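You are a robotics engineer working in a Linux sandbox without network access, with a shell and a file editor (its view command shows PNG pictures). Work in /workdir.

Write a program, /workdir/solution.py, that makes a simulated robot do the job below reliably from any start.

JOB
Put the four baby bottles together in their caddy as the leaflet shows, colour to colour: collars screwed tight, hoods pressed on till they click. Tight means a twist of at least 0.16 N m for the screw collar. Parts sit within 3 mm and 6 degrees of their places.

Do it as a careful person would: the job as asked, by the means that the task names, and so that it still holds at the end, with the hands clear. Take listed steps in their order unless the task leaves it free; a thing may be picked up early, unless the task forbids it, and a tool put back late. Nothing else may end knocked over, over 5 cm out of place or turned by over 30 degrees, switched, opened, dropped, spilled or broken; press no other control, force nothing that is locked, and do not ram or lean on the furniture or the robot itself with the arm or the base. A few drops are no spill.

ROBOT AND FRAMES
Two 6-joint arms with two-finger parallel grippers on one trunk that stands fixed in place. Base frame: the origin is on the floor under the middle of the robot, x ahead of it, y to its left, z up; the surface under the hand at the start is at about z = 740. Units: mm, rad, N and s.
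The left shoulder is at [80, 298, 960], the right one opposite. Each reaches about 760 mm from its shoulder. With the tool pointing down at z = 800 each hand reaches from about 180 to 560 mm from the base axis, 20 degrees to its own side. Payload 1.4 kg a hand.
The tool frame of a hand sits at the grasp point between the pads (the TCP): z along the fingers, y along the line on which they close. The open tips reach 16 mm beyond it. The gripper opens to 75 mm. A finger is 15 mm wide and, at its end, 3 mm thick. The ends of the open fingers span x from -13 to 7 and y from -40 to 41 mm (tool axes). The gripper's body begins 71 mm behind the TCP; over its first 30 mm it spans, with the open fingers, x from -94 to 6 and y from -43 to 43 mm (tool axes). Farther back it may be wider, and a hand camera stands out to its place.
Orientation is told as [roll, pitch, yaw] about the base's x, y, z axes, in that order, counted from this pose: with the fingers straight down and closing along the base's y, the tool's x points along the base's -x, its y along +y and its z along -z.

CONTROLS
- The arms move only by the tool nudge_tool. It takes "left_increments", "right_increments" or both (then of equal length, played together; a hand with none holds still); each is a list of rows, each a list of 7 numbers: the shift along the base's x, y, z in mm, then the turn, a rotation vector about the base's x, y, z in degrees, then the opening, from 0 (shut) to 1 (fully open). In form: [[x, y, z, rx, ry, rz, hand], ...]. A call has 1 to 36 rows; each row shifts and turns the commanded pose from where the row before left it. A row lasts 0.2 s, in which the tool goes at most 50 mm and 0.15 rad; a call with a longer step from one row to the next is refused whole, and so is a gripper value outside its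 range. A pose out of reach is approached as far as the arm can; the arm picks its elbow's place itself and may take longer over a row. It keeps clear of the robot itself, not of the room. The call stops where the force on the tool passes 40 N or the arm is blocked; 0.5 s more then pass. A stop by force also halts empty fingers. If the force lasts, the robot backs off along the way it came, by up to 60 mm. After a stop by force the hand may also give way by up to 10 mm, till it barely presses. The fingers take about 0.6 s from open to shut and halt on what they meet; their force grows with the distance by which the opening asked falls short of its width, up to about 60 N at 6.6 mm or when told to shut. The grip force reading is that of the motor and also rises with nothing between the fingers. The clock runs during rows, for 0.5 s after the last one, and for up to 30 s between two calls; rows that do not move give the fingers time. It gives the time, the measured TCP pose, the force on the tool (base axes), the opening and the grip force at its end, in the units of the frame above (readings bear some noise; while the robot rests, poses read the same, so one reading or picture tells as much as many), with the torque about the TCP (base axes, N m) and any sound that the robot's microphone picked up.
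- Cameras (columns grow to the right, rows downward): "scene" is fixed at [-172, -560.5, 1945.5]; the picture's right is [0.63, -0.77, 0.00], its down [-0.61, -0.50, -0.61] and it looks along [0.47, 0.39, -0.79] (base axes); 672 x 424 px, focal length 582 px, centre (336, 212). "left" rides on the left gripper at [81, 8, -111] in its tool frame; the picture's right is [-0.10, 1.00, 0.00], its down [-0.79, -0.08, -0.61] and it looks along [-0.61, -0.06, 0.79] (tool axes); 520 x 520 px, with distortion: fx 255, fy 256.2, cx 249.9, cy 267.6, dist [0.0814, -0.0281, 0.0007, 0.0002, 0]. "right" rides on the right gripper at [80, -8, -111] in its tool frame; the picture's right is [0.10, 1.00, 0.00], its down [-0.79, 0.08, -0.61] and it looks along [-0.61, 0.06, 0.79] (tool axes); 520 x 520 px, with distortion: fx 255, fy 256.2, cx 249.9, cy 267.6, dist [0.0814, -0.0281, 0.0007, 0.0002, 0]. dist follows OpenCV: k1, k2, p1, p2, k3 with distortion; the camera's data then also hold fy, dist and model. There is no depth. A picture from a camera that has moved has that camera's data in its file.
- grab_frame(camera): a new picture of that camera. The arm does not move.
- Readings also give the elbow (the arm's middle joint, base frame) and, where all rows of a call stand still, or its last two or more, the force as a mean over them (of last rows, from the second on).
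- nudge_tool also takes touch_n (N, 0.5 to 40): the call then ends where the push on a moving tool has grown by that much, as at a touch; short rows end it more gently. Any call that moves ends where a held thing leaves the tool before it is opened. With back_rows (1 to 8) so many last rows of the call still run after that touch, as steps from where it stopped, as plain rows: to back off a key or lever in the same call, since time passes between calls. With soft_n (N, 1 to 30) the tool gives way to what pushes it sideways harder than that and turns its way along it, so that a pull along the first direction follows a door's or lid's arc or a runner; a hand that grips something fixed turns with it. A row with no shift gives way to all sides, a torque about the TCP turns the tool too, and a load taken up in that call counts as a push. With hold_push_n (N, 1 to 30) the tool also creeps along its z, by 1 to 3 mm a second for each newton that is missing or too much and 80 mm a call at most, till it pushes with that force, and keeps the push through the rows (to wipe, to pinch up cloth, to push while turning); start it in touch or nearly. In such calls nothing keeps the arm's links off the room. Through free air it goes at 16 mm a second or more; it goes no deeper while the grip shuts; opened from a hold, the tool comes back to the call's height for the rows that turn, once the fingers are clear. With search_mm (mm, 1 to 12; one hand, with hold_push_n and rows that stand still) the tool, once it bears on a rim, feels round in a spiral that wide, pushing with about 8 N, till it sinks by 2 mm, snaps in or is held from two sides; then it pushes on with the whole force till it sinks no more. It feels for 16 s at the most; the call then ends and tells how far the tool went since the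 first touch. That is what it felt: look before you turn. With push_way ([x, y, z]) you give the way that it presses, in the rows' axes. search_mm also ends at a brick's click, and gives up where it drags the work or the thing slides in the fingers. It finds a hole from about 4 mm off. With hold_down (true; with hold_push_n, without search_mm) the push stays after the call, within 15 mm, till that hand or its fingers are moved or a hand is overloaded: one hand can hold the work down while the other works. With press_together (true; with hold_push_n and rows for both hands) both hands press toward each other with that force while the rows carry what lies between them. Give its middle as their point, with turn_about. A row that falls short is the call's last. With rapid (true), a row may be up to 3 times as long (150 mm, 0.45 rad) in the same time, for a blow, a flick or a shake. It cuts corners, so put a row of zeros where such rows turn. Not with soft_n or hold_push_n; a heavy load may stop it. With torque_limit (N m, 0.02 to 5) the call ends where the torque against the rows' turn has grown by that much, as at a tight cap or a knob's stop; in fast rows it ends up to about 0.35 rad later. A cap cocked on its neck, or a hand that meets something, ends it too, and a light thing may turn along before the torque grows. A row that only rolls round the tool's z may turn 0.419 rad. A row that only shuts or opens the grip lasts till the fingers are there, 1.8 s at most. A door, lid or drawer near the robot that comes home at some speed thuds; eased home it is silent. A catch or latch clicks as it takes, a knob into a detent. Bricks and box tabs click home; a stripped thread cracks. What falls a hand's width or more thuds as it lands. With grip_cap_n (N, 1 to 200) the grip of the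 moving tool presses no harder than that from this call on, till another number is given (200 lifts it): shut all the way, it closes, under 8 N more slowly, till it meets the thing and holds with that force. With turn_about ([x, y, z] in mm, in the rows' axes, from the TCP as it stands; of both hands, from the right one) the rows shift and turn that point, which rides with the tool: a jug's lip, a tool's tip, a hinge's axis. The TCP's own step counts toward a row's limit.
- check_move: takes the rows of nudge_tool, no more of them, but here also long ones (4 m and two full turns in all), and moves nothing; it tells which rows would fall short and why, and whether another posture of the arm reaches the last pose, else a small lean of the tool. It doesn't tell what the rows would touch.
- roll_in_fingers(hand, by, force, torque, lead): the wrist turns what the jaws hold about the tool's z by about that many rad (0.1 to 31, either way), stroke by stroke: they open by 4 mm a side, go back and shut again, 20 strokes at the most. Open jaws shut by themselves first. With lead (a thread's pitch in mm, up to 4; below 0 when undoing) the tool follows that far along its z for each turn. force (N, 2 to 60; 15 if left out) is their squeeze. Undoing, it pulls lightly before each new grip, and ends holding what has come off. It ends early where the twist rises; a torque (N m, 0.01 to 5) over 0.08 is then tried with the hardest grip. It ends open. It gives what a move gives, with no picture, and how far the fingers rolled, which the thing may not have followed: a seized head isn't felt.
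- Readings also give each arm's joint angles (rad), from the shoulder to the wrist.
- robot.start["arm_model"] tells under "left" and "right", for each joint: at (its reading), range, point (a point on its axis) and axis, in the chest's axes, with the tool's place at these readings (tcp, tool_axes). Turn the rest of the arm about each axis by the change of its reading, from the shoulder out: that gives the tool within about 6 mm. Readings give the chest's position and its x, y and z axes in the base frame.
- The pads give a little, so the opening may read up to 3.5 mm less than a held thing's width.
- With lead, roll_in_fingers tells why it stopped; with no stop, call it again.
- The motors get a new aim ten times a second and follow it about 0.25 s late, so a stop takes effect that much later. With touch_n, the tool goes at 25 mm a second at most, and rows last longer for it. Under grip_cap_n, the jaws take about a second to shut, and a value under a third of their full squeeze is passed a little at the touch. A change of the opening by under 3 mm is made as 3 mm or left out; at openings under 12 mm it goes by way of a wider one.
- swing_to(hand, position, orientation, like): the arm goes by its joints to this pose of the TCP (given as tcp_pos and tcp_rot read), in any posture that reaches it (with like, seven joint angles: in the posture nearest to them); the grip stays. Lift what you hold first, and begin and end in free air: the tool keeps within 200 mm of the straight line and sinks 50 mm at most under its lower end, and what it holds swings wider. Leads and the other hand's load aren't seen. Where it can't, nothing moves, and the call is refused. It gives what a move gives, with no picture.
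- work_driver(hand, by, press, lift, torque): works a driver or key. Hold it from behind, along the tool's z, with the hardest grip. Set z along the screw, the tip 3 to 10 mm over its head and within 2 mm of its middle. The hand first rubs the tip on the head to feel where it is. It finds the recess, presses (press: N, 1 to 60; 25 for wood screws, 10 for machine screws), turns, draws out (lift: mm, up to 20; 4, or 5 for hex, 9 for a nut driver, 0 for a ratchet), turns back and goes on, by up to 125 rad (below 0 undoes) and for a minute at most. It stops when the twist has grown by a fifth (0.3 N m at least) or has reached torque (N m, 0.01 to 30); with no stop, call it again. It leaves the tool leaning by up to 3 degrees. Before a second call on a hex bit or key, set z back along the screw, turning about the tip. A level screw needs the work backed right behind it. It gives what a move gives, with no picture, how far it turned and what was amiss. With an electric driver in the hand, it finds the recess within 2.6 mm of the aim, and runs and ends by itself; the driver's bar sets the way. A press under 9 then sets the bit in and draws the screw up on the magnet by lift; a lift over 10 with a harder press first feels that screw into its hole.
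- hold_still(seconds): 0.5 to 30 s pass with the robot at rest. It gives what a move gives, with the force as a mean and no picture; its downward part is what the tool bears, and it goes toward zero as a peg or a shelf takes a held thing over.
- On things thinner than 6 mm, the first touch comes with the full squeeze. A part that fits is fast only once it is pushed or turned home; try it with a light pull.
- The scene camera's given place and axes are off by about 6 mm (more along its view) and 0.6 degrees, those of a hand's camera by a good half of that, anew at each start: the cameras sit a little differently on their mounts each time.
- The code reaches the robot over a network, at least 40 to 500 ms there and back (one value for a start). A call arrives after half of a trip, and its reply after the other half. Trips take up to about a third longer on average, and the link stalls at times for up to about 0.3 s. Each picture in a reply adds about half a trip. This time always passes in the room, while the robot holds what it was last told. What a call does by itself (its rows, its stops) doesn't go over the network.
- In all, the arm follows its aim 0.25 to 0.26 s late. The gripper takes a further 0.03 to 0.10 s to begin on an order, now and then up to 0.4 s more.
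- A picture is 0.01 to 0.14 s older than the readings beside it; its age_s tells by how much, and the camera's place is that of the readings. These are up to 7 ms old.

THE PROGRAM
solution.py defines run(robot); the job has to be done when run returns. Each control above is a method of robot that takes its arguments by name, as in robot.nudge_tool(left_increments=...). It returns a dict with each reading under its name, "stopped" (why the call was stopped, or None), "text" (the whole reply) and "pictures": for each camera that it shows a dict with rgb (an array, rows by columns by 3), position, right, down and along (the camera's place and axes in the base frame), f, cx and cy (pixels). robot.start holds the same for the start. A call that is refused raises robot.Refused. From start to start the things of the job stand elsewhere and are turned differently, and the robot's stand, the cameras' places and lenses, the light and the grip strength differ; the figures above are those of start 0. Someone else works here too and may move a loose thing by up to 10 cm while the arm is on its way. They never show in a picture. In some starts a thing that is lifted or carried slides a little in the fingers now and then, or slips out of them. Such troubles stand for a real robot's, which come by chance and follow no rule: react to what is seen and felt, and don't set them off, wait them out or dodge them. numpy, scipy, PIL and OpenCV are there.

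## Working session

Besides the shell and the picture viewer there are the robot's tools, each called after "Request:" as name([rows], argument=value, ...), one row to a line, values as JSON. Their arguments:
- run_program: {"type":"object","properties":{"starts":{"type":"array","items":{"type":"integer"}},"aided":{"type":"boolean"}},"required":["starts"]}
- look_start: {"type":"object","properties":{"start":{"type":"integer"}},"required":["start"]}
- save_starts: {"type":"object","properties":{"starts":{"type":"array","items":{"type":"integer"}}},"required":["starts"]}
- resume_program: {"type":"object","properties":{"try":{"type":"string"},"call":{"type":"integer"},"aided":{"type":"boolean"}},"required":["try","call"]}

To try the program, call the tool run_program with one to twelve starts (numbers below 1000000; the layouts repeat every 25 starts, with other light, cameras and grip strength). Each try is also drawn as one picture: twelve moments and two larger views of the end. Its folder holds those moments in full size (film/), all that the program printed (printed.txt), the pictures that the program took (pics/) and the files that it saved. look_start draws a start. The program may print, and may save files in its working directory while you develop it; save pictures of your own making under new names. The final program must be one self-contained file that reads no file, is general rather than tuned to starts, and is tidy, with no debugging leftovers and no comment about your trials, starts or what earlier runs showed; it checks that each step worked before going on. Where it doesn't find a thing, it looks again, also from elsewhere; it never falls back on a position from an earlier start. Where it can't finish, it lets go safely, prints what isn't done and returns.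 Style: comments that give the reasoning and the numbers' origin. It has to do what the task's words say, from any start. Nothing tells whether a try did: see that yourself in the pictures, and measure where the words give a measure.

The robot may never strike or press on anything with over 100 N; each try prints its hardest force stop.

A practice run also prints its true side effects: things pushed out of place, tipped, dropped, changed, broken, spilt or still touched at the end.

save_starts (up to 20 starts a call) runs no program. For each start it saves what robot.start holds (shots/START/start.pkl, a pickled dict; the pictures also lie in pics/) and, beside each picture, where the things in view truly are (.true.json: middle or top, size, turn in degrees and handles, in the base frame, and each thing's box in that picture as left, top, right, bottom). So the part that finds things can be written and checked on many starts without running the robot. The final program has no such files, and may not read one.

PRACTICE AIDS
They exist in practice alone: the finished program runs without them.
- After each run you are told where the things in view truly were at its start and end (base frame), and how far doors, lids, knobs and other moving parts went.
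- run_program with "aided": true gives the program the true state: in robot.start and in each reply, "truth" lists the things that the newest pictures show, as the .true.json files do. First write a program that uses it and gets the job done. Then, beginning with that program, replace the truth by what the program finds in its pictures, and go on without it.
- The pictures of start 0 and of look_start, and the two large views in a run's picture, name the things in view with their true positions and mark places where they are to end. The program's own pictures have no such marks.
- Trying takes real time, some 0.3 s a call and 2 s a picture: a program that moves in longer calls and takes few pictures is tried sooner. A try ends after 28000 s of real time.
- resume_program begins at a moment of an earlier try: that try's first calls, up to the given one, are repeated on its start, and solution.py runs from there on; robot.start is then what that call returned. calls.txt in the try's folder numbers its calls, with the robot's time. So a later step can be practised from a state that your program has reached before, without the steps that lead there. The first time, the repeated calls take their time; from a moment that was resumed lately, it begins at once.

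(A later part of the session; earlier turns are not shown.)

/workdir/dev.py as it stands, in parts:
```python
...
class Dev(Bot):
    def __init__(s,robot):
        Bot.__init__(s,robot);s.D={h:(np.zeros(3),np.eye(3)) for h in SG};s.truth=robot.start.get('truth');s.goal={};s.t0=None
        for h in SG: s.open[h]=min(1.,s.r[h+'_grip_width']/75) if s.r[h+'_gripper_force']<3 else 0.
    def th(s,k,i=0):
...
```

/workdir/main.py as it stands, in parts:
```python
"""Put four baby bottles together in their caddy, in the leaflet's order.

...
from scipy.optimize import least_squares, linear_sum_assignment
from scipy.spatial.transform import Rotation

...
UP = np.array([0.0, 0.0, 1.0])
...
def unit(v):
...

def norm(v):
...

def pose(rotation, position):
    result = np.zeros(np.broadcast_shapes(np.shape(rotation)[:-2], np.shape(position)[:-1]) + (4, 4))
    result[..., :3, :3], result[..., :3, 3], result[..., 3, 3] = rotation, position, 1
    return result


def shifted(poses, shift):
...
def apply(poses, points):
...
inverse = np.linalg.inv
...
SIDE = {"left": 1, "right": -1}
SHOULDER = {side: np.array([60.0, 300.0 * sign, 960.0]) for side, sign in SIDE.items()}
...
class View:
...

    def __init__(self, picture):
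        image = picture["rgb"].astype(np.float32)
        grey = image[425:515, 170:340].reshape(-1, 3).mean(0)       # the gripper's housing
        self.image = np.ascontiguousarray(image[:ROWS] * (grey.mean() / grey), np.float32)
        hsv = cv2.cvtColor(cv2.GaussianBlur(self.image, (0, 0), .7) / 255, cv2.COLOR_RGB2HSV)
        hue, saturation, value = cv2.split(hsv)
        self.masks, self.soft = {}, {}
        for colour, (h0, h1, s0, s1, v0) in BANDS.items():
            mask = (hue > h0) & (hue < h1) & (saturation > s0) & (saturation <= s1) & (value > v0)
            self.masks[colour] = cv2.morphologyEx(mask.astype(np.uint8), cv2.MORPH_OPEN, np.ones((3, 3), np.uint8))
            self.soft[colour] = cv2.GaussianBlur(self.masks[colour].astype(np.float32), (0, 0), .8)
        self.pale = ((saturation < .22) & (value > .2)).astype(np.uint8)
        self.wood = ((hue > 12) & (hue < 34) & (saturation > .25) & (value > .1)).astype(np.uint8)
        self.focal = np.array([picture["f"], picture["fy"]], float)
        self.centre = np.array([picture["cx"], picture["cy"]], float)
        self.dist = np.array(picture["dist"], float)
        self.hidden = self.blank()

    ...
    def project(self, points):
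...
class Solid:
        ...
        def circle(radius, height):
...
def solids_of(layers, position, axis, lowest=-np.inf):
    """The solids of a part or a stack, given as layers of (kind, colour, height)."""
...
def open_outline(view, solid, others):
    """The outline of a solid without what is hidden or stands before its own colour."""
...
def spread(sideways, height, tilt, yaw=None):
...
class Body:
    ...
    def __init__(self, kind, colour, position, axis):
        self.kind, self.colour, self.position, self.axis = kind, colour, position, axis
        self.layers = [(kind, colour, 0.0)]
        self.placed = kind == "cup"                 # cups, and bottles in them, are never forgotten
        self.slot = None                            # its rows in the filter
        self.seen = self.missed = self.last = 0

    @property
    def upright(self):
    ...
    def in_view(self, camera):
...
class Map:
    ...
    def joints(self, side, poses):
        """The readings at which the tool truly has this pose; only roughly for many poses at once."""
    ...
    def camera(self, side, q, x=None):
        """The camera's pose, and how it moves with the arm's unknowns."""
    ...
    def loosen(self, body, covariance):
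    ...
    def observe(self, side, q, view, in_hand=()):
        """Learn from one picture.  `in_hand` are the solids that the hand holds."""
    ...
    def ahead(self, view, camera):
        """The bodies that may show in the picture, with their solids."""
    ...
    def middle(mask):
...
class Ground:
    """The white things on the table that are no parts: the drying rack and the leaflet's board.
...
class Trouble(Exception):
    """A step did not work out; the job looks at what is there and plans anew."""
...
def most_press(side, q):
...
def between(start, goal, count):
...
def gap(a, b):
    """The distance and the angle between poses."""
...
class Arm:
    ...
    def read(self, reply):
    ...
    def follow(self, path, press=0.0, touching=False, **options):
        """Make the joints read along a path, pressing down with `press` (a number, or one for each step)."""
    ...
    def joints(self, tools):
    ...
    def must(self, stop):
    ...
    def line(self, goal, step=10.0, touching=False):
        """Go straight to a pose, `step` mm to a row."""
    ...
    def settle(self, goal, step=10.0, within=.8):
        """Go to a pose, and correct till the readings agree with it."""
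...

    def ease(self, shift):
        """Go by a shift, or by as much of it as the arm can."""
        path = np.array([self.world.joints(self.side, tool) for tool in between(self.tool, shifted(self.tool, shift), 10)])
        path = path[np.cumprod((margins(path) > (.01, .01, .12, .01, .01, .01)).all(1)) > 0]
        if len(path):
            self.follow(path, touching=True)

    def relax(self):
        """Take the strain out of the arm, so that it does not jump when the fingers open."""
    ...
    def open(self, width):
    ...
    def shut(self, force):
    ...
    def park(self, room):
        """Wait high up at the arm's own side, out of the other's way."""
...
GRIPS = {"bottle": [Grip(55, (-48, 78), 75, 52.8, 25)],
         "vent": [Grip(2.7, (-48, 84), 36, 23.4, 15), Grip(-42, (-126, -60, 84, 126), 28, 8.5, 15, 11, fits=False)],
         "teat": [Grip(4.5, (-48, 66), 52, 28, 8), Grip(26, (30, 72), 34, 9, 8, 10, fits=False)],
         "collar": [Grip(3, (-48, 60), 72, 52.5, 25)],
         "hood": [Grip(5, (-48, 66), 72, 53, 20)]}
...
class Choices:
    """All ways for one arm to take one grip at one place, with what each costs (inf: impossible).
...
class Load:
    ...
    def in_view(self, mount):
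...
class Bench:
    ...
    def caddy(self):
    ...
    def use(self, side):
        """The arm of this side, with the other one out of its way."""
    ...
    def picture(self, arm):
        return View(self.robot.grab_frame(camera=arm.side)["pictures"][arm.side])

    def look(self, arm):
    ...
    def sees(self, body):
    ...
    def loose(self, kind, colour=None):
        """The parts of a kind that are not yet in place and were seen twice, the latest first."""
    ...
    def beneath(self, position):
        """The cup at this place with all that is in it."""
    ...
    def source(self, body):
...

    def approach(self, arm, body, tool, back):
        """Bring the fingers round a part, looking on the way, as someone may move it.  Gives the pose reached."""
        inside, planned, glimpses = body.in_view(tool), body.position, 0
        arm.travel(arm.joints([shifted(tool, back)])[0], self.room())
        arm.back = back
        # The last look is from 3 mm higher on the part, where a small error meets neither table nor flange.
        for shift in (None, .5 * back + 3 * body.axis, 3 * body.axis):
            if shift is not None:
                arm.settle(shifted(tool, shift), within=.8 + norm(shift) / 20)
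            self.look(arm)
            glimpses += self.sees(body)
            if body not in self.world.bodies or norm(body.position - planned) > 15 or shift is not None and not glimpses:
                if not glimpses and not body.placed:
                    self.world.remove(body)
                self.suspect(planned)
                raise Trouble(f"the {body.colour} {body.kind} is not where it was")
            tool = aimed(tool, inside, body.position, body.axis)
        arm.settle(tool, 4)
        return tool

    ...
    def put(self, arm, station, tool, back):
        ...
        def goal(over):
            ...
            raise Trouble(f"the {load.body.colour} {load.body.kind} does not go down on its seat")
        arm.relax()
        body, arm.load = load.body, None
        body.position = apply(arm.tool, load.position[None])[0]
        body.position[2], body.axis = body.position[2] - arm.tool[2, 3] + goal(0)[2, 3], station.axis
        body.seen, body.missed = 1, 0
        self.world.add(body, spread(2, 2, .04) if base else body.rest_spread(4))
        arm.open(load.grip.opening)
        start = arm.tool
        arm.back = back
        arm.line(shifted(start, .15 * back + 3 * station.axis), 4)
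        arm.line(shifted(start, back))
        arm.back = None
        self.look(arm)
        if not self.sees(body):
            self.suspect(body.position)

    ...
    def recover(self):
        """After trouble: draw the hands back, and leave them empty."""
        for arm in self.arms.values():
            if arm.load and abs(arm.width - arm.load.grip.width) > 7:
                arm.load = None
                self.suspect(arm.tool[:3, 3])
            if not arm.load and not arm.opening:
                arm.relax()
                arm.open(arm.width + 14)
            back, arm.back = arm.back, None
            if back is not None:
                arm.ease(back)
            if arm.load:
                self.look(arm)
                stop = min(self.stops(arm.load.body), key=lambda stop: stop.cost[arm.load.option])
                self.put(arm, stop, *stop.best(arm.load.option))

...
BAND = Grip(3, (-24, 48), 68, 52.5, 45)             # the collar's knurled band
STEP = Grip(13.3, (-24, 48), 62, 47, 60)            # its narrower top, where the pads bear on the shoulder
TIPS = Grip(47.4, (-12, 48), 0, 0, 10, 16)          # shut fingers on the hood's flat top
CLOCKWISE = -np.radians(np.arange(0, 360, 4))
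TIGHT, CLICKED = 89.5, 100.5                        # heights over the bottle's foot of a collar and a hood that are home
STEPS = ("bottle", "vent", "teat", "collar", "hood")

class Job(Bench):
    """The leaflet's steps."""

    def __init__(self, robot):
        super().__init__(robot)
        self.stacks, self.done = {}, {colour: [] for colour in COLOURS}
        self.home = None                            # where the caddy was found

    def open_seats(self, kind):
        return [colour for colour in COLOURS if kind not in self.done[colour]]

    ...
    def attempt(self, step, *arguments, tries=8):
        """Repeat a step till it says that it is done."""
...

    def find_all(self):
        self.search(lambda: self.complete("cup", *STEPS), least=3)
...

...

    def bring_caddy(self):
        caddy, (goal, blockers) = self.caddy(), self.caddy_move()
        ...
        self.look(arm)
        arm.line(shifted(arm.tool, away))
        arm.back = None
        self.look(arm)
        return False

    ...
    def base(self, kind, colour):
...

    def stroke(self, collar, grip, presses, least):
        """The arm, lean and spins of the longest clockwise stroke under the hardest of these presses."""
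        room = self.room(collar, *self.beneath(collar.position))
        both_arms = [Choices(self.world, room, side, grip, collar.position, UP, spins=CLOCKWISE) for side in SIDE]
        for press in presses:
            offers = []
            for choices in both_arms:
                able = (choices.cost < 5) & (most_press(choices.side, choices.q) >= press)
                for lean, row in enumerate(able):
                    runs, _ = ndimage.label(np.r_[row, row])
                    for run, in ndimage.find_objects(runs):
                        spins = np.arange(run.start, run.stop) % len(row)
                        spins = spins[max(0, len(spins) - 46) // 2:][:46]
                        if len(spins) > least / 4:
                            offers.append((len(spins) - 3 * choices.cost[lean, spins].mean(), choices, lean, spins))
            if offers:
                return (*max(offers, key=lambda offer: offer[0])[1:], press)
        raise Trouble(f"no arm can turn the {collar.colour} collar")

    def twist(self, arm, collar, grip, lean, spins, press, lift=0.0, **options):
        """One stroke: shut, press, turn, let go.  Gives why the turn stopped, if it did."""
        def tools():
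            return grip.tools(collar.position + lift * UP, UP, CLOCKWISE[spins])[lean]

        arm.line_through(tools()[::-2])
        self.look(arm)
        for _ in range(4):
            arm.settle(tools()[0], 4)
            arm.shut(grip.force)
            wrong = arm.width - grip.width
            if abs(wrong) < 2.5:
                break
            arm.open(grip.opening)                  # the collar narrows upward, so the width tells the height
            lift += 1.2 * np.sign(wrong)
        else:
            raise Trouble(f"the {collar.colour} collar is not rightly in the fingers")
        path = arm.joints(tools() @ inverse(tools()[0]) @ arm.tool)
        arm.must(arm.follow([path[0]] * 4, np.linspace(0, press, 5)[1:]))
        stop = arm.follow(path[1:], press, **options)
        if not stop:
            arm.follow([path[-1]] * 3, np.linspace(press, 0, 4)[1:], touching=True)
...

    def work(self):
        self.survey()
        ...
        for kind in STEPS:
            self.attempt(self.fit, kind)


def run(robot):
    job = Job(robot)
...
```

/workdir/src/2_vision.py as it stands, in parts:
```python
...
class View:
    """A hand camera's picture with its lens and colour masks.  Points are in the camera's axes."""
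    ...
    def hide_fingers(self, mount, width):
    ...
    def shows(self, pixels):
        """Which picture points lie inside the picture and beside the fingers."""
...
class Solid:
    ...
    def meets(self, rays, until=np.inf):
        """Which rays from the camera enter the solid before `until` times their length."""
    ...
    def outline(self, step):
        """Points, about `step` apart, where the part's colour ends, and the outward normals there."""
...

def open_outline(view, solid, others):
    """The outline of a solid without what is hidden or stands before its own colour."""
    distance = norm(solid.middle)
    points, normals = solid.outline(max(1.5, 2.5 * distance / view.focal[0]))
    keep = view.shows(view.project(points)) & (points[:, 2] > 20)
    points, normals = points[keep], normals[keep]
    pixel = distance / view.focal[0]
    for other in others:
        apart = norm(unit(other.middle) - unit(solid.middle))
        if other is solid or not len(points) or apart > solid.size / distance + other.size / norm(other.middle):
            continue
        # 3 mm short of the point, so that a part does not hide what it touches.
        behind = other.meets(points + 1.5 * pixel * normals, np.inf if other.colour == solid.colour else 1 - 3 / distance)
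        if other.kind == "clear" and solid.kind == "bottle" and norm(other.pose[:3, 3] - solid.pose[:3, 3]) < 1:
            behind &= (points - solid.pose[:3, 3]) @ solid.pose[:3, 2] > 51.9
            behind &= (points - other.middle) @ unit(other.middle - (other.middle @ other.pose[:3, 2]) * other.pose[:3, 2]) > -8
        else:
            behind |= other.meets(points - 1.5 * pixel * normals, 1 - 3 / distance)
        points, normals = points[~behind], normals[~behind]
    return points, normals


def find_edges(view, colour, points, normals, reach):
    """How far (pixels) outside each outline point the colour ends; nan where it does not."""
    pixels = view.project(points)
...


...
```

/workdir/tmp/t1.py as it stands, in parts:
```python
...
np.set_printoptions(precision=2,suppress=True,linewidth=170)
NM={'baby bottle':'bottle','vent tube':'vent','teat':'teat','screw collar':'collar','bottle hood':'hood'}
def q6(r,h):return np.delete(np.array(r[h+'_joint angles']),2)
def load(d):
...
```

```bash
cd /workdir && python3 - <<'E'
p='/workdir/src/8_job.py';s=open(p).read()
a=s.index('    def stroke(self');b=s.index('    def work(self)')
s=s[:a]+'''    def stroke(self, collar, grip, presses, least):
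        """The longest clockwise stroke, of `least` degrees or more, under the hardest of these presses."""
        room = self.room(collar, *self.beneath(collar.position))
        both_arms = [Choices(self.world, room, side, grip, collar.position, UP, spins=CLOCKWISE) for side in SIDE]
        for press in presses:
            offers = []
            for choices in both_arms:
                able = (choices.cost < 5) & (most_press(choices.side, choices.q) >= press)
                for lean, row in enumerate(able):
                    for run, in ndimage.find_objects(ndimage.label(np.r_[row, row])[0]):
                        spins = np.arange(run.start, run.stop) % len(row)
                        spins = spins[max(0, len(spins) - 46) // 2:][:46]
                        if len(spins) > least / 4:
                            offers.append((len(spins) - 3 * choices.cost[lean, spins].mean(), choices, lean, spins))
            if offers:
                _, choices, lean, spins = max(offers, key=lambda offer: offer[0])
                return Stroke(choices, lean, spins, press)
        raise Trouble(f"no arm can turn the {collar.colour} collar")

    def twist(self, arm, collar, stroke, **options):
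        """Shut, press, turn and let go.  Gives why the turn stopped, if it did."""
        grip = stroke.grip
        for _ in range(4):
            tools = stroke.tools(collar)
            arm.settle(tools[0], 4)
            arm.shut(grip.force)
            wrong = arm.width - grip.width
            if abs(wrong) < 2.5:
                break
            arm.open(grip.opening)                  # the collar narrows upward, so the width tells the height
            stroke.lift += 1.2 * np.sign(wrong)
        else:
            raise Trouble(f"the {collar.colour} collar is not rightly in the fingers")
        path = arm.joints(tools @ inverse(tools[0]) @ arm.tool)
        arm.must(arm.follow([arm.q] * 4, np.linspace(0, stroke.press, 5)[1:]))
        stop = arm.follow(path[1:], stroke.press, **options)
        if not stop:
            arm.follow([arm.q] * 3, np.linspace(stroke.press, 0, 4)[1:], touching=True)
            arm.relax()
        arm.open(grip.opening)
        self.world.loosen(collar, spread(1, 1, .005))
        self.world.loosen(self.stacks[collar.colour], spread(1, 0, 0))
        return stop

    def twist_on(self, collar, stroke, enough, **options):
        """Stroke by stroke till `enough(stop)` holds."""
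        arm = self.use(stroke.side)
        arm.opening = stroke.grip.opening
        self.approach(arm, collar, stroke.tools(collar)[0], stroke.backs[0])
        while True:
            stop = self.twist(arm, collar, stroke, **options)
            tools = stroke.tools(collar)
            now = gap(tools, arm.tool)[1].argmin()
            arm.back = stroke.backs[now]
            if enough(stop):
                break
            arm.must(arm.follow(arm.joints(tools[now::-2])))
            self.look(arm)
        arm.leave()
        self.look(arm)

    def screw(self, collar):
        """Run the collar down and tighten it.

        The bottle turns along at 0.0096 N m for each newton of press, so 24 N leave the collar
        at 0.23 N m, and no twist can strip the thread.
        """
        def run_down(stop):
            collar.turned += 4 * (len(stroke.spins) - 1)
            return collar.turned > 700

        if collar.turned <= 700:                    # it goes down in some 525 degrees
            stroke = self.stroke(collar, BAND, (12,), 30)
            self.twist_on(collar, stroke, run_down)
        stroke, stops = self.stroke(collar, STEP, (28, 26, 24, 22, 20, 18), 36), []
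        self.twist_on(collar, stroke, lambda stop: stops.append(stop) or stop or len(stops) > 3, torque_limit=.18)
        self.twist_on(collar, stroke, lambda stop: True)
        return TIGHT

    def click(self, hood):
        """Press the hood with the shut fingers till it is heard to snap on, which takes some 18 N."""
        room, offers = self.room(hood, *self.beneath(hood.position)), []
        for side in SIDE:
            choices = Choices(self.world, room, side, TIPS, hood.position, UP)
            press = np.minimum(np.nan_to_num(most_press(side, choices.q)), 28)
            best = np.unravel_index((choices.cost - press).argmin(), press.shape)
            offers.append((choices.cost[best] - press[best], side, press[best], choices.tools[best], choices.back[best]))
        cost, side, press, tool, back = min(offers, key=lambda offer: offer[0])
        if cost == np.inf:
            raise Trouble(f"no arm can press the {hood.colour} hood")
        arm = self.use(side)
        arm.opening = 0.0
        tool = self.approach(arm, hood, tool, back)
        arm.line(shifted(tool, -1.5 * UP), 3, touching=True)
        arm.follow([arm.q] * 12, np.linspace(0, press, 13)[1:])
        snapped = "snap" in arm.said
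        arm.follow([arm.q] * 3, np.linspace(press, 0, 4)[1:], touching=True)
        arm.leave()
        self.world.loosen(hood, spread(1, 1.5, .01))
        self.look(arm)
        if not snapped:
            raise Trouble(f"the {hood.colour} hood did not click")
        return CLICKED

'''+s[b:]
s=s.replace('''

class Job(Bench):''','''

class Stroke:
    """A turn of a collar by one arm, in one grip and lean, while it presses down."""

    def __init__(self, choices, lean, spins, press):
        self.side, self.grip, self.lean, self.spins, self.press = choices.side, choices.grip, lean, spins, press
        self.backs, self.lift = choices.back[lean, spins], 0.0

    def tools(self, collar):
        return self.grip.tools(collar.position + self.lift * UP, UP, CLOCKWISE[self.spins])[self.lean]


class Job(Bench):''')
s=s.replace('''        arm.line(shifted(arm.tool, away))
        arm.back = None
''','''        arm.back = away
        arm.leave()
''')
s=s.replace('''            self.attempt(self.fit, kind)
''','''            self.attempt(self.fit, kind)
        for arm in self.arms.values():
            arm.park(self.room())
''')
open(p,'w').write(s)
p='/workdir/src/5_arm.py';s=open(p).read()
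s=s.replace('''    def ease(self, shift):
        """Go by a shift, or by as much of it as the arm can."""
        path = np.array([self.world.joints(self.side, tool) for tool in between(self.tool, shifted(self.tool, shift), 10)])
''','''    def leave(self):
        """Draw the fingers off what they are round, as far as the arm can."""
        back, self.back = self.back, None
        if back is None:
            return
        shifts = np.array([.05, .12, .22, .35, .5, .67, .84, 1])[:, None] * back + 2 * UP
        path = np.array([self.world.joints(self.side, tool) for tool in shifted(self.tool, shifts)])
''')
open(p,'w').write(s)
p='/workdir/src/7_bench.py';s=open(p).read()
s=s.replace('''        start = arm.tool
        arm.back = back
        arm.line(shifted(start, .15 * back + 3 * station.axis), 4)
        arm.line(shifted(start, back))
        arm.back = None
''','''        arm.back = back
        arm.leave()
''').replace('''            back, arm.back = arm.back, None
            if back is not None:
                arm.ease(back)
''','''            arm.leave()
''')
open(p,'w').write(s)
p='/workdir/src/3_map.py';s=open(p).read()
s=s.replace("        self.seen = self.missed = self.last = 0\n","        self.seen = self.missed = self.last = 0\n        self.turned = 0                             # degrees, of a collar on its thread\n")
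open(p,'w').write(s)
E
cat > wrap.py <<'E'


# =========================================================================== development only
import pickle, time, functools, os, sys, traceback
np.set_printoptions(precision=1, suppress=True, linewidth=200)
cv2.setNumThreads(1)
NM = {'baby bottle': 'bottle', 'vent tube': 'vent', 'teat': 'teat', 'screw collar': 'collar', 'bottle hood': 'hood'}
class Proxy:
    def __init__(s, robot, n=0):
        s.robot, s.n, s.start, s.Refused, s.clock, s.truth, s.wait = robot, n, robot.start, robot.Refused, robot.start['clock'], None, 0
        s.log = open('log.txt', 'w', buffering=1)
    def __getattr__(s, name):
        def call(**k):
            t = time.time()
            r = getattr(s.robot, name)(**k)
            s.wait += time.time() - t
            s.n += 1
            s.clock = r.get('clock', s.clock)
            if 'truth' in r and name == 'grab_frame': s.truth = r['truth']
            if name != 'grab_frame': s.last = r
            extra = [l for l in r['text'].split('\n') if 'heard' in l or 'reach' in l]
            if r.get('stopped') or extra: L('  !!', r.get('stopped'), extra)
            return r
        return call
def L(*a):
    print(f'{P.n:4d} {P.clock:6.0f}', *a, file=P.log)
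def truths(tr):
    out = []
    for t in tr or []:
        c = np.array(t['centre'], float); y = np.radians(t['yaw'])
        if 'caddy' in t['name']: out += [('cup', np.r_[c[:2] + (k - 1.5) * 82 * np.array([np.cos(y), np.sin(y)]), 740], 0) for k in range(4)]
        elif t['name'] in NM:
            k = NM[t['name']]; a = np.radians(t['tilt']); a = np.array([np.sin(a) * np.sin(y), -np.sin(a) * np.cos(y), np.cos(a)])
            out.append((k, c + a * {'vent': 32.3, 'bottle': -50, 'teat': -20, 'collar': -9, 'hood': -24}[k], t['tilt']))
    return out
def tr(kind, pos):
    c = [t for t in truths(P.truth) if t[0] == kind]
    if not c: return ''
    t = min(c, key=lambda t: norm(t[1] - pos))
    return f'true-est {t[1] - pos} tilt {t[2]}' if norm(t[1] - pos) < 120 else ''
def B(b): return f'{b.colour} {b.kind} {b.position} t{np.degrees(np.arccos(b.axis[2].clip(-1, 1))):.0f} s{b.seen}'
def hook(cls, name, before=None, after=None):
    f = getattr(cls, name)
    @functools.wraps(f)
    def g(s, *a, **k):
        if before: before(s, *a, **k)
        r = f(s, *a, **k)
        if after: after(s, r, *a, **k)
        return r
    setattr(cls, name, g)
FOCUS = []
def after_look(s, view, arm):
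    w = s.world; n = sum(b.last == w.looks for b in w.bodies); t = f'  look {arm.side[0]} n{n}'
    if arm.load:
        l = arm.load; p = apply(arm.tool, l.position[None])[0]
        t += f' load {"ok" if l.ok else "UNSEEN"} in {l.position} a{np.degrees(np.arctan2(l.axis[0], -l.axis[2])):.1f} w{arm.width} at {p} {tr(l.body.kind, p)}'
    for b in FOCUS:
        t += f' | {"+" if s.sees(b) else "-" if b in w.bodies else "X"}{B(b)} {tr(b.kind, b.position)}'
    L(t)
    f = 1.5; im = cv2.resize(np.clip(view.image * 1.2, 0, 255).astype(np.uint8)[:, :, ::-1], None, fx=f, fy=f, interpolation=cv2.INTER_CUBIC)
    cam = w.camera(arm.side, arm.q)[0]; A = {b: S for b, S in w.ahead(view, cam).items()}
    if arm.load: A[arm.load] = solids_of(arm.load.body.layers, *arm.load.in_view(w.mounts[arm.side]))
    al = [x for S in A.values() for x in S]
    for b, S in A.items():
        for x in S:
            if x.colour and x.middle[2] < 330:
                for p in view.project(open_outline(view, x, al)[0])[::2]:
                    cv2.circle(im, tuple(((p + .5) * f).astype(int)), 1, (255, 255, 255) if (b.ok if b is arm.load else b.last == w.looks) else (0, 0, 255), -1)
    cv2.putText(im, str(P.n), (5, 20), 0, .7, (0, 255, 255), 2)
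    cv2.imwrite(f'v{P.n:04d}.jpg', im, [cv2.IMWRITE_JPEG_QUALITY, 80])
    QLOG.write(repr((P.n, arm.side, arm.q.tolist(), arm.width)) + '\n')
def focus(*b): FOCUS[:] = [x for x in b if x]
def save(s, name):
    rob = s.robot; s.robot = None
    for a in s.arms.values(): a.robot = None
    lenses = s.lenses; s.lenses = {}
    import copy, gzip
    for k, v in lenses.items():
        v = s.lenses[k] = copy.copy(v); v.masks = v.soft = v.pale = v.wood = None; v.image = np.zeros(v.image.shape[:2] + (0,))
    pts = s.ground.points; s.ground.points = None
    class Pk(pickle.Pickler):
        def persistent_id(_, o):
            if isinstance(o, type) and globals().get(o.__name__) is o and o.__name__ != 'Rotation': return o.__name__
            if isinstance(o, Grip):
                for k, v in GRIPS.items():
                    if o in v: return (k, v.index(o))
    try:
        with gzip.open(name, 'wb', 1) as f: Pk(f).dump(plain(s))
    except Exception as e: L('save failed', e)
    s.robot, s.lenses, s.ground.points = rob, lenses, pts
    for a in s.arms.values(): a.robot = rob
def plain(s):
    # objects -> nested dicts, so that no class has to be importable
    memo = {}
    def go(o):
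        if isinstance(o, (Job, Map, Ground, Arm, Body, View, Load)):
            if id(o) not in memo:
                memo[id(o)] = d = {'__c': type(o).__name__}; d.update({k: go(v) for k, v in vars(o).items()})
            return memo[id(o)]
        if isinstance(o, dict): return {k: go(v) for k, v in o.items()}
        if isinstance(o, list): return [go(v) for v in o]
        return o
    return go(s)
def restore(name, robot=None):
    import gzip
    class Up(pickle.Unpickler):
        def persistent_load(_, k): return GRIPS[k[0]][k[1]]
    memo = {}
    def go(o):
        if isinstance(o, dict) and '__c' in o:
            if id(o) not in memo:
                c = globals()[o['__c']]; memo[id(o)] = x = c.__new__(c)
                if c is Body: x.__init__(o['kind'], o['colour'], o['position'], o['axis'])
                if c is Job and robot: x.__init__(robot)
                vars(x).update({k: go(v) for k, v in o.items() if k != '__c'})
            return memo[id(o)]
        if isinstance(o, dict): return {k: go(v) for k, v in o.items()}
        if isinstance(o, list): return [go(v) for v in o]
        return o
    s = go(Up(gzip.open(name)).load()); s.robot = robot; s.ground.points = Ground().points
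    for a in s.arms.values(): a.robot = robot
    return s
def ck(s, *a):
    save(s, f'ck{P.n:04d}.pk'); L('==', *a, f'real {time.time() - T0:.0f} wait {P.wait:.0f}')
def lean(hop): return np.degrees(hop.source.options[hop.option][0].grip.leans[hop.source.options[hop.option][1]]).round()
def install():
    hook(Load, 'check', after=lambda s, r, *a: setattr(s, 'ok', r))
    hook(Bench, 'look', after=after_look)
    hook(Bench, 'approach', lambda s, arm, body, tool, back: (focus(body), L(' approach', arm.side, B(body), 'q', (100 * s.world.joints(arm.side, tool)).round())))
    hook(Bench, 'take', lambda s, arm, hop: L(' take grip', hop.grip.height, 'lean', lean(hop), 'cost', hop.source.cost[hop.option].round(1), hop.target.cost[hop.option].round(1), 'seat' if hop.target.base else 'RELAY', hop.target.position), lambda s, r, *a: focus())
    hook(Bench, 'put', lambda s, arm, st, tool, back: (focus(st.base), L(' put q', (100 * s.world.joints(arm.side, tool)).round())))
    hook(Map, 'add', after=lambda s, r, b, c: b.seen and FOCUS.append(b))
    hook(Arm, 'shut', after=lambda s, r, f: L('  shut', s.width, P.last[s.side + '_gripper_force']))
    hook(Arm, 'settle', after=lambda s, r, goal, *a, **k: gap(s.tool, goal)[0] > k.get('within', .8) + .3 and L('  settle off', goal[:3, 3] - s.tool[:3, 3]))
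    hook(Bench, 'search', lambda s, *a, **k: (focus(), L(' search')))
    hook(Job, 'fit', lambda s, kind: ck(s, 'fit', kind))
    hook(Job, 'bring_caddy', lambda s: ck(s, 'caddy', s.caddy()[:2, 3], [round(min(norm((c.position - x)[:2]) for x in SHOULDER.values())) for c in s.cups.values()]))
    hook(Job, 'find_all', lambda s: ck(s, 'find_all', len(s.world.bodies)), lambda s, r: L('found', {k: len(s.loose(k)) for k in STEPS}, len(s.world.bodies)))
    hook(Job, 'seated', after=lambda s, r, b, c: L(' seated', r, b.position - s.base(b.kind, c).position, B(b)))
    hook(Job, 'stroke', after=lambda s, r, *a: L(' stroke', r.side, 'lean', np.degrees(r.grip.leans[r.lean]).round(), 'deg', 4 * len(r.spins) - 4, 'N', r.press))
    hook(Trouble, '__init__', lambda s, *a: L('TROUBLE', *a))
plain_run = run
def run(robot):
    global P, T0, QLOG
    T0 = time.time(); QLOG = open('q.txt', 'w', buffering=1)
    P = Proxy(robot, int(RESUME[-7:-3]) if RESUME else 0); install()
    if RESUME:
        job = restore(RESUME, P); job.survey = lambda: None
        if job.cups: job.find_all = lambda: True
        if job.stacks: job.bring_caddy = lambda: True
        globals()['Job'] = type('Job', (Job,), {'__new__': lambda c, r: job})
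    if UNTIL:
        f = Job.__mro__[-3].fit
        def fit(s, kind):
            if kind == UNTIL: raise KeyboardInterrupt
            return f(s, kind)
        Job.__mro__[-3].fit = fit
    try: plain_run(P)
    except KeyboardInterrupt: pass
    except Exception: traceback.print_exc(file=P.log); print(traceback.format_exc()[-600:])
    L('END'); print('END calls', P.n, 'clock', round(P.clock), 'real', round(time.time() - T0), 'wait', round(P.wait))
E
cat > build.py <<'E'
import glob,sys
s=''.join(open(f).read() for f in sorted(glob.glob('/workdir/src/*.py'))).rstrip('\n')+'\n'
open('/workdir/main.py','w').write(s)
o=dict(a.split('=') for a in sys.argv[1:] if '=' in a)
d=s+open('/workdir/wrap.py').read()+f"RESUME={o.get('resume')!r}\nUNTIL={o.get('until')!r}\n"+(open(o['extra']).read() if 'extra' in o else '')
open('/workdir/devmain.py','w').write(d)
open('/workdir/solution.py','w').write(s if 'final' in sys.argv else d)
E
python3 build.py until=teat && python3 -c "import devmain"
```

```text
(no output)
```

Request:
run_program(starts=[12], aided=true)

```text
start 12: the program ran to its end; ended at 524 s after 303 calls; force stops 0; side effects: none; picture: runs/027_start12/film.png
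truly, at the start (base frame, mm): bottle caddy middle [482.0, -90.0, 756.0], turned -90.0 degrees; baby bottle middle [360.0, -39.0, 790.0], turned -79.0 degrees; vent tube middle [544.0, -555.0, 753.0], turned -76.0 degrees; teat middle [272.0, -315.0, 760.0], turned -85.0 degrees; baby bottle middle [355.0, 74.0, 790.0], turned -128.0 degrees; vent tube middle [456.0, -559.0, 753.0], turned -66.0 degrees; teat middle [541.0, -379.0, 760.0], turned 64.0 degrees; baby bottle middle [674.0, 293.0, 790.0], turned 121.0 degrees; vent tube middle [341.0, -315.0, 753.0], turned 74.0 degrees; teat middle [398.0, -237.0, 760.0], turned 39.0 degrees; baby bottle middle [402.0, 231.0, 790.0], turned 36.0 degrees; vent tube middle [267.0, -540.0, 753.0], turned -174.0 degrees; teat middle [593.0, -269.0, 760.0], turned 96.0 degrees; screw collar middle [253.0, -389.0, 749.0], turned -17.0 degrees; bottle hood middle [292.0, 360.0, 764.0], turned -180.0 degrees; screw collar middle [261.0, -33.0, 749.0], turned 122.0 degrees
truly, at the end (base frame, mm): bottle caddy middle [482.0, -90.0, 756.0], turned -90.0 degrees; baby bottle middle [360.0, -39.0, 790.0], turned -79.0 degrees; vent tube middle [544.0, -555.0, 753.0], turned -76.0 degrees; teat middle [272.0, -315.0, 760.0], turned -85.0 degrees; baby bottle middle [483.0, -50.0, 798.0], turned -151.0 degrees; vent tube middle [456.0, -559.0, 753.0], turned -66.0 degrees; teat middle [541.0, -379.0, 760.0], turned 64.0 degrees; baby bottle middle [674.0, 293.0, 790.0], turned 121.0 degrees; vent tube middle [341.0, -315.0, 753.0], turned 74.0 degrees; teat middle [398.0, -237.0, 760.0], turned 39.0 degrees; baby bottle middle [402.0, 231.0, 790.0], turned 36.0 degrees; vent tube middle [267.0, -540.0, 753.0], turned -174.0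 degrees; teat middle [593.0, -269.0, 760.0], turned 96.0 degrees; screw collar middle [253.0, -389.0, 749.0], turned -17.0 degrees; bottle hood middle [292.0, 360.0, 764.0], turned -180.0 degrees; screw collar middle [261.0, -33.0, 749.0], turned 122.0 degrees
solution.py:880: RuntimeWarning: overflow encountered in multiply
  return cv2.distanceTransform(1 - mask.astype(np.uint8), cv2.DIST_L2, 5) * CELL
Trying again: a bottle is missing.
Trying again: a bottle is missing.
Trying again: a bottle is missing.
Trying again: a bottle is missing.
Trying again: a bottle is missing.
Trying again: a bottle is missing.
Trying again: a bottle is missing.
Trying again: a bottle is missing.
Giving up: too many tries went wrong.
Not done on the teal bottle: bottle, vent, teat, collar, hood.
Not done on the pink bottle: bottle, vent, teat, collar, hood.
Not done on the yellow bottle: bottle, vent, teat, collar, hood.
Not done on the purple bottle: bottle, vent, teat, collar, hood.
END calls 303 clock 523 real 315 wait 251
```

```bash
cd /workdir && head -60 runs/027_start12/log.txt | cut -c1-220; ls runs/027_start12 | head -30 | tr '\n' ' '; du -sh runs/027_start12; df -h /workdir | tail -1
```

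```text
  36     71 == find_all 24 real 37 wait 32
  36     71  search
  38     79   look r n3
  40     83   look r n4
  43     92   look l n2
  43     92 found {'bottle': 4, 'vent': 4, 'teat': 4, 'collar': 4, 'hood': 4} 24
  43     92 == caddy [486.5 -92.6] [505, 494, 458, 435] real 46 wait 40
  43     92 == fit bottle real 47 wait 40
  44     98  take grip 55 lean 12.0 cost 0.0 0.0 seat [486.4 -51.5 747.8]
  44     98  approach right pink bottle [359.   72.1 740.5] t0 s6 q [ 90.  89. 120.  85. 156.  -0.]
  46    104   look r n7 | +pink bottle [359.   72.1 740.6] t0 s7 true-est [-4.   1.9 -0.6] tilt 0
  48    106   look r n7 | +pink bottle [359.1  72.  740.7] t0 s8 true-est [-4.1  2.  -0.7] tilt 0
  52    112   settle off [-1.5 -0.7  2. ]
  53    112   look r n6 | +pink bottle [359.2  72.  740.6] t1 s9 true-est [-4.2  2.  -0.6] tilt 0
  58    118   shut 53.5 24.5
  60    120   look r n5 load ok in [13.6 -0.4 73. ] a-12.6 w53.5 at [357.6  70.5 757.8] true-est [-3.9  1.9  0.2] tilt 1 | Xpink bottle [359.2  72.  740.6] t1 s9 true-est [-5.5  0.5 17.4] tilt 1
  60    120  put q [ 54.  95. 105.  93. 158.   2.]
  62    124   look r n6 load ok in [13.1 -0.3 72.6] a-12.1 w53.5 at [487.1 -52.7 791.5] true-est [-4.7  1.  -0.5] tilt 1 | +pink cup [486.4 -51.3 739.8] t0 s14 true-est [-4.4  2.3  0.2] tilt 0
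  70    134   settle off [-0.8 -0.5 -1.4]
  71    134   look r n6 load ok in [12.8 -0.3 72.2] a-11.6 w53.5 at [487.1 -49.5 779.3] true-est [-4.7  0.7 -1.3] tilt 1 | +pink cup [486.3 -51.4 739.8] t0 s15 true-est [-4.3  2.4  0.2] tilt 0
  73    136   look r n6 load ok in [12.8 -0.3 72.4] a-11.7 w53.5 at [485.7 -50.7 776.8] true-est [-4.3  1.  -0.8] tilt 1 | +pink cup [486.2 -51.5 739.7] t0 s16 true-est [-4.2  2.5  0.3] tilt 0
  78    144   look r n6 | -pink cup [486.3 -51.4 739.7] t0 s16 true-est [-4.3  2.4  0.3] tilt 0 | -pink bottle [487.7 -50.5 747.8] t0 s1 true-est [-4.7  0.5  0.2] tilt 0
  78    144 == fit bottle real 75 wait 67
  78    144  search
  80    148   look r n7
  82    151   look r n9
  84    156   look r n10
  86    161   look r n7
  88    166   look r n11
  90    169   look r n6
  92    173   look r n11
  95    185   look l n2
  97    189   look l n11
  99    194   look l n8
 101    200   look l n11
 103    203   look l n12
 105    207   look l n6
 107    211   look l n5
 107    211 TROUBLE a bottle is missing
 107    211 == fit bottle real 113 wait 97
 107    211  search
 109    214   look l n10
 111    218   look l n11
 113    221   look l n10
 115    224   look l n5
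 117    228   look l n2
 119    232   look l n7
 121    235   look l n2
 123    239   look l n6
 125    242   look l n2
 127    245   look l n6
 129    248   look l n7
 131    251   look l n9
 133    254   look l n6
 135    257   look l n9
 135    257 TROUBLE a bottle is missing
 135    257 == fit bottle real 141 wait 120
 135    257  search
 137    260   look l n7
 139    263   look l n9
calls.txt ck0036.pk ck0043.pk ck0078.pk ck0107.pk ck0135.pk ck0163.pk ck0191.pk ck0219.pk ck0247.pk ck0275.pk film film.png log.txt pics printed.txt q.txt solution.py v0038.jpg v0040.jpg v0043.jpg v0046.jpg v0048.jpg v0053.jpg v0060.jpg v0062.jpg v0071.jpg v0073.jpg v0078.jpg v0080.jpg 61M	runs/027_start12
/dev/vda        252G  2.4G   79G   3% /
```

```bash
cd /workdir && cat > mont.py <<'E'
import sys,cv2,glob,numpy as np
# mont.py RUN cols n1 n2 ... (annotated looks; suffix r = raw picture)
d=glob.glob('/workdir/runs/'+sys.argv[1])[0];n=int(sys.argv[2]);ims=[]
for f in sys.argv[3:]:
    if f.endswith('r'):
        g=glob.glob(d+'/pics/%03d_*.png'%int(f[:-1]))[0];im=cv2.resize(cv2.convertScaleAbs(cv2.imread(g)[:348],alpha=1.2),(780,522),interpolation=cv2.INTER_CUBIC)
    else: im=cv2.imread(d+'/v%04d.jpg'%int(f))
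    if n>2: im=cv2.resize(im,None,fx=2/n,fy=2/n,interpolation=cv2.INTER_AREA)
    ims.append(im)
while len(ims)%n:ims.append(ims[0]*0)
cv2.imwrite('/workdir/tmp/a.png',np.vstack([np.hstack(ims[i:i+n]) for i in range(0,len(ims),n)]))
E
python3 mont.py 027_start12 2 53 73 78 82 84 88
```

```text
(no output)
```

View /workdir/tmp/a.png

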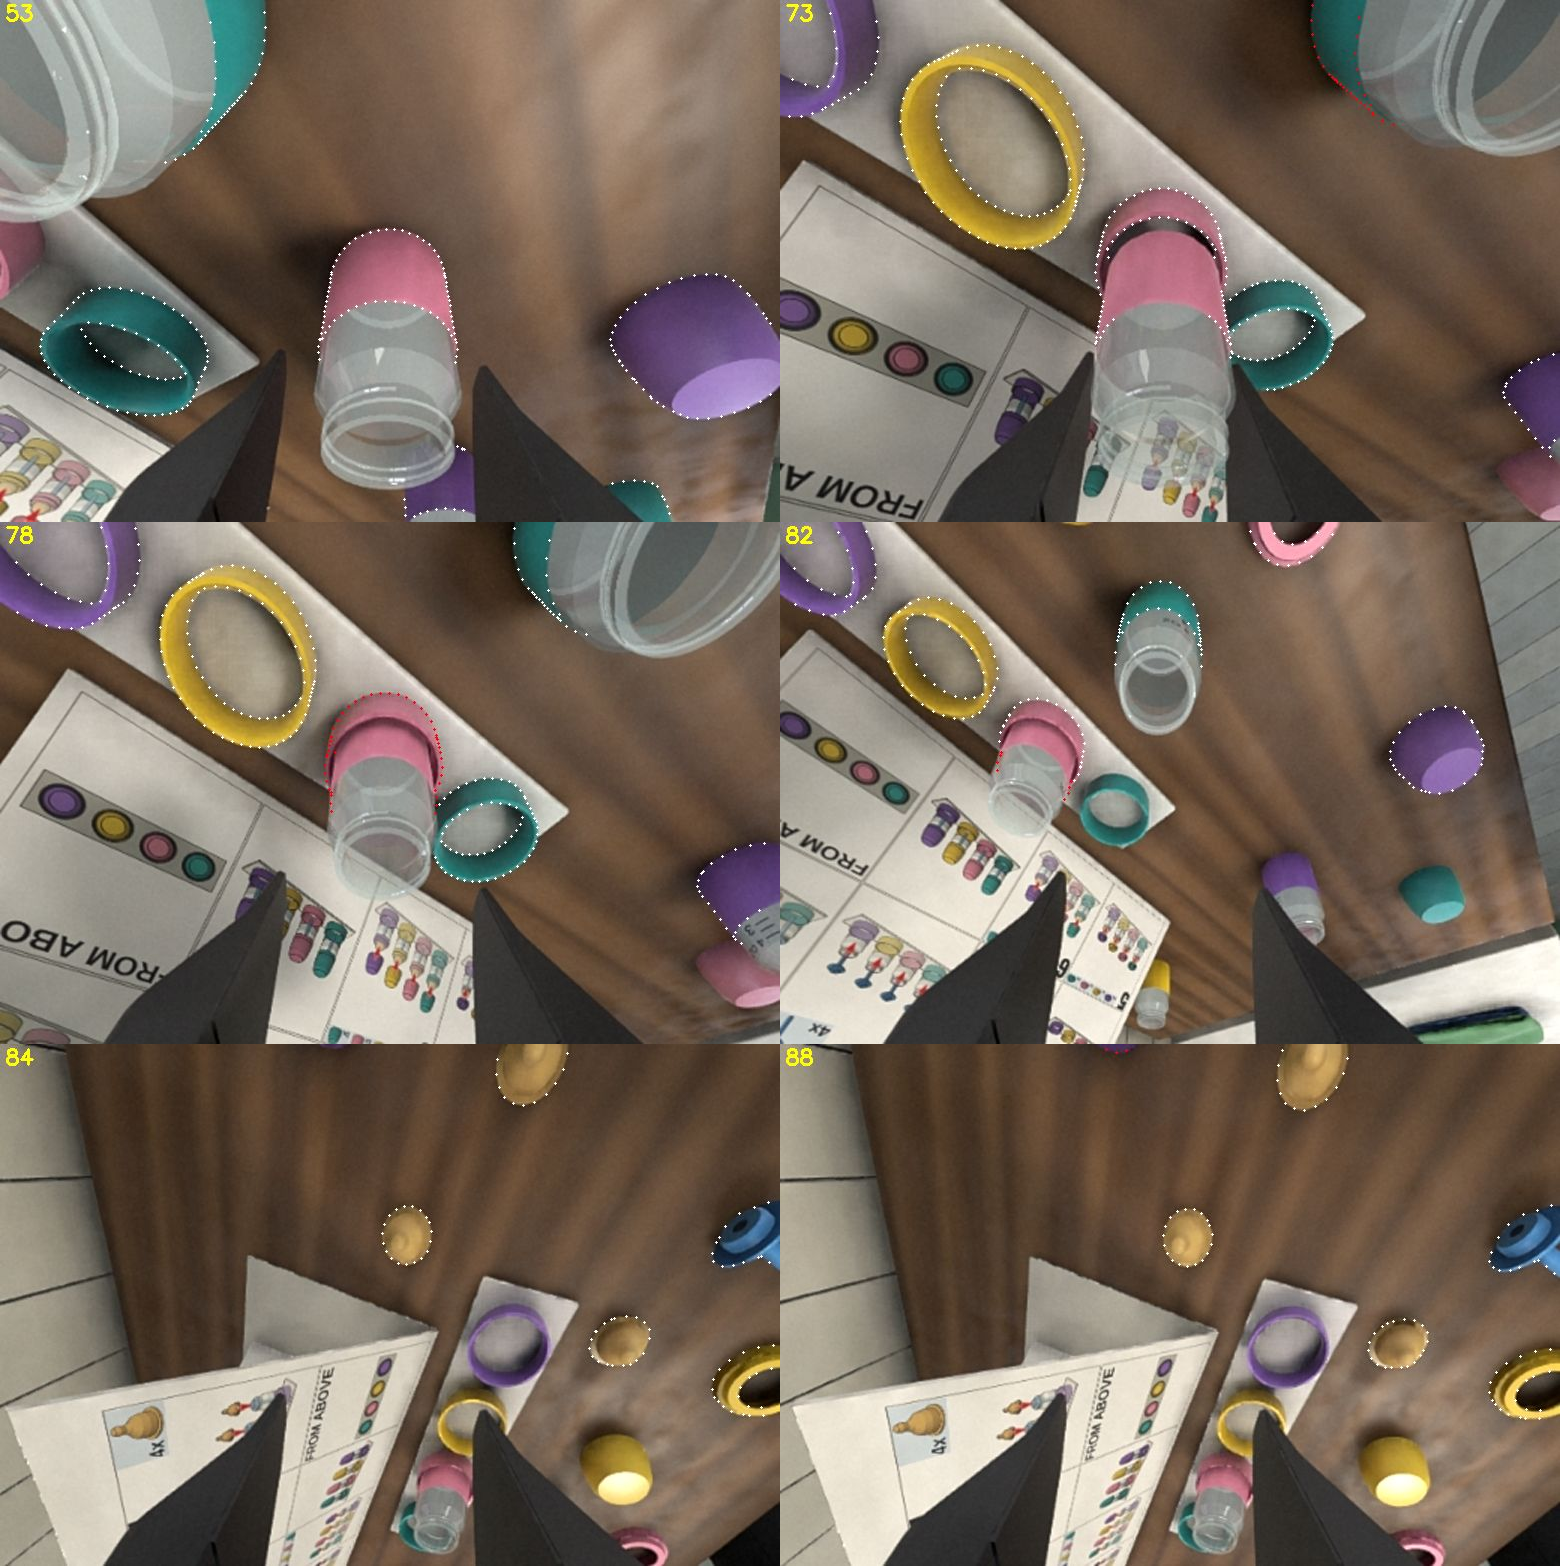

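```bash
cd /workdir && cat > rp.py <<'E'
import sys,glob,json,time;sys.path.insert(0,'/workdir')
import devmain as M
from devmain import *
np.set_printoptions(precision=2,suppress=True,linewidth=170)
def rd(r):return glob.glob('/workdir/runs/'+r)[0]
def job(r,n):
    return restore(max(f for f in glob.glob(rd(r)+'/ck*.pk') if int(f[-7:-3])<=n))
def shot(r,n,j=None):
    d=rd(r);Q={q[0]:q for q in map(eval,open(d+'/q.txt'))};_,h,q,w=Q[n][:4]
    f=glob.glob(d+'/pics/%03d_%s.png'%(n,h))[0];p=json.load(open(f[:-3]+'json'));p['rgb']=cv2.imread(f)[:,:,::-1];v=View(p)
    if j:v.hide_fingers(j.world.mounts[h],w)
    return h,np.array(q),w,v
def looks(r):return [q[0] for q in map(eval,open(rd(r)+'/q.txt'))]
def zoom(v,S,al=None,f=4,half=70,reach=3):
    c=v.project(S[0].middle[None])[0];al=al or S
    A=np.array([[f,0,f*(half-c[0])],[0,f,f*(half-c[1])]],np.float32)
    im=cv2.warpAffine(np.clip(v.image*1.2,0,255).astype(np.uint8)[:,:,::-1],A,(2*half*f,2*half*f),flags=cv2.INTER_CUBIC)
    for s in S:
        if s.colour:
            p,n=open_outline(v,s,al)
            if not len(p):continue
            o,_=find_edges(v,s.colour,p,n,reach)
            for x,e in zip(v.project(p),o):cv2.circle(im,tuple(np.rint(A@np.r_[x,1]).astype(int)),1,(0,0,255) if e!=e else (255,255,255) if abs(e)<1.1 else (0,255,255),-1)
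    return im
def show(ims,n=3):
    ims=list(ims)
    while len(ims)%n:ims.append(ims[0]*0)
    cv2.imwrite('/workdir/tmp/a.png',np.vstack([np.hstack(ims[i:i+n]) for i in range(0,len(ims),n)]))
E
python3 - <<'E'
p='/workdir/src/2_vision.py';s=open(p).read()
a=s.index('def open_outline');b=s.index('def find_edges')
s=s[:a]+'''def open_outline(view, solid, others):
    """The outline of a solid without what is hidden or stands before its own colour."""
    distance = norm(solid.middle)
    points, normals = solid.outline(max(1.5, 2.5 * distance / view.focal[0]))
    keep = view.shows(view.project(points)) & (points[:, 2] > 20)
    points, normals = points[keep], normals[keep]
    inner, outer = (points + sign * 1.5 * distance / view.focal[0] * normals for sign in (-1, 1))
    hidden, alike, veiled = np.zeros((3, len(points)), bool)
    for other in others:
        apart = norm(unit(other.middle) - unit(solid.middle))
        if other is solid or not len(points) or apart > solid.size / distance + other.size / norm(other.middle):
            continue
        if other.kind == "clear" and solid.kind == "bottle" and norm(other.pose[:3, 3] - solid.pose[:3, 3]) < 1:
            veiled = other.meets(outer)             # the milky wall pales what lies behind the sleeve's top
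            continue
        # 3 mm short of the point, so that a part does not hide what it touches.
        hidden |= other.meets(inner, 1 - 3 / distance) | other.meets(outer, 1 - 3 / distance)
        if other.colour == solid.colour:
            alike |= other.meets(outer)
    keep = ~hidden & (veiled | ~alike)
    return points[keep], normals[keep]


'''+s[b:]
open(p,'w').write(s)
E
python3 build.py until=teat; cat > tmp/u1.py <<'E'
from rp import *
r='027_start12';j=job(r,78);w=j.world;ims=[]
cup=j.cups['pink'];bt=[b for b in w.bodies if b.kind=='bottle' and b.colour=='pink'][0]
for n in (78,82,86,99,101,103):
    h,q,wd,v=shot(r,n,j);w.observe(h,q,v);cam=w.camera(h,q)[0];A=w.ahead(v,cam);al=[s for S in A.values() for s in S]
    print(n,j.sees(cup),j.sees(bt),bt.position-cup.position)
    if bt in A:ims.append(zoom(v,A[bt]+A[cup],al,half=60))
show(ims)
E
PYTHONPATH=$PYTHONPATH:/workdir python3 tmp/u1.py
```

```text
Traceback (most recent call last):
  File "/workdir/tmp/u1.py", line 5, in <module>
    h,q,wd,v=shot(r,n,j);w.observe(h,q,v);cam=w.camera(h,q)[0];A=w.ahead(v,cam);al=[s for S in A.values() for s in S]
             ~~~~^^^^^^^
  File "/workdir/rp.py", line 10, in shot
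    f=glob.glob(d+'/pics/%03d_%s.png'%(n,h))[0];p=json.load(open(f[:-3]+'json'));p['rgb']=cv2.imread(f)[:,:,::-1];v=View(p)
      ~~~~~~~~~~~~~~~~~~~~~~~~~~~~~~~~~~~~~~^^^
IndexError: list index out of range
```

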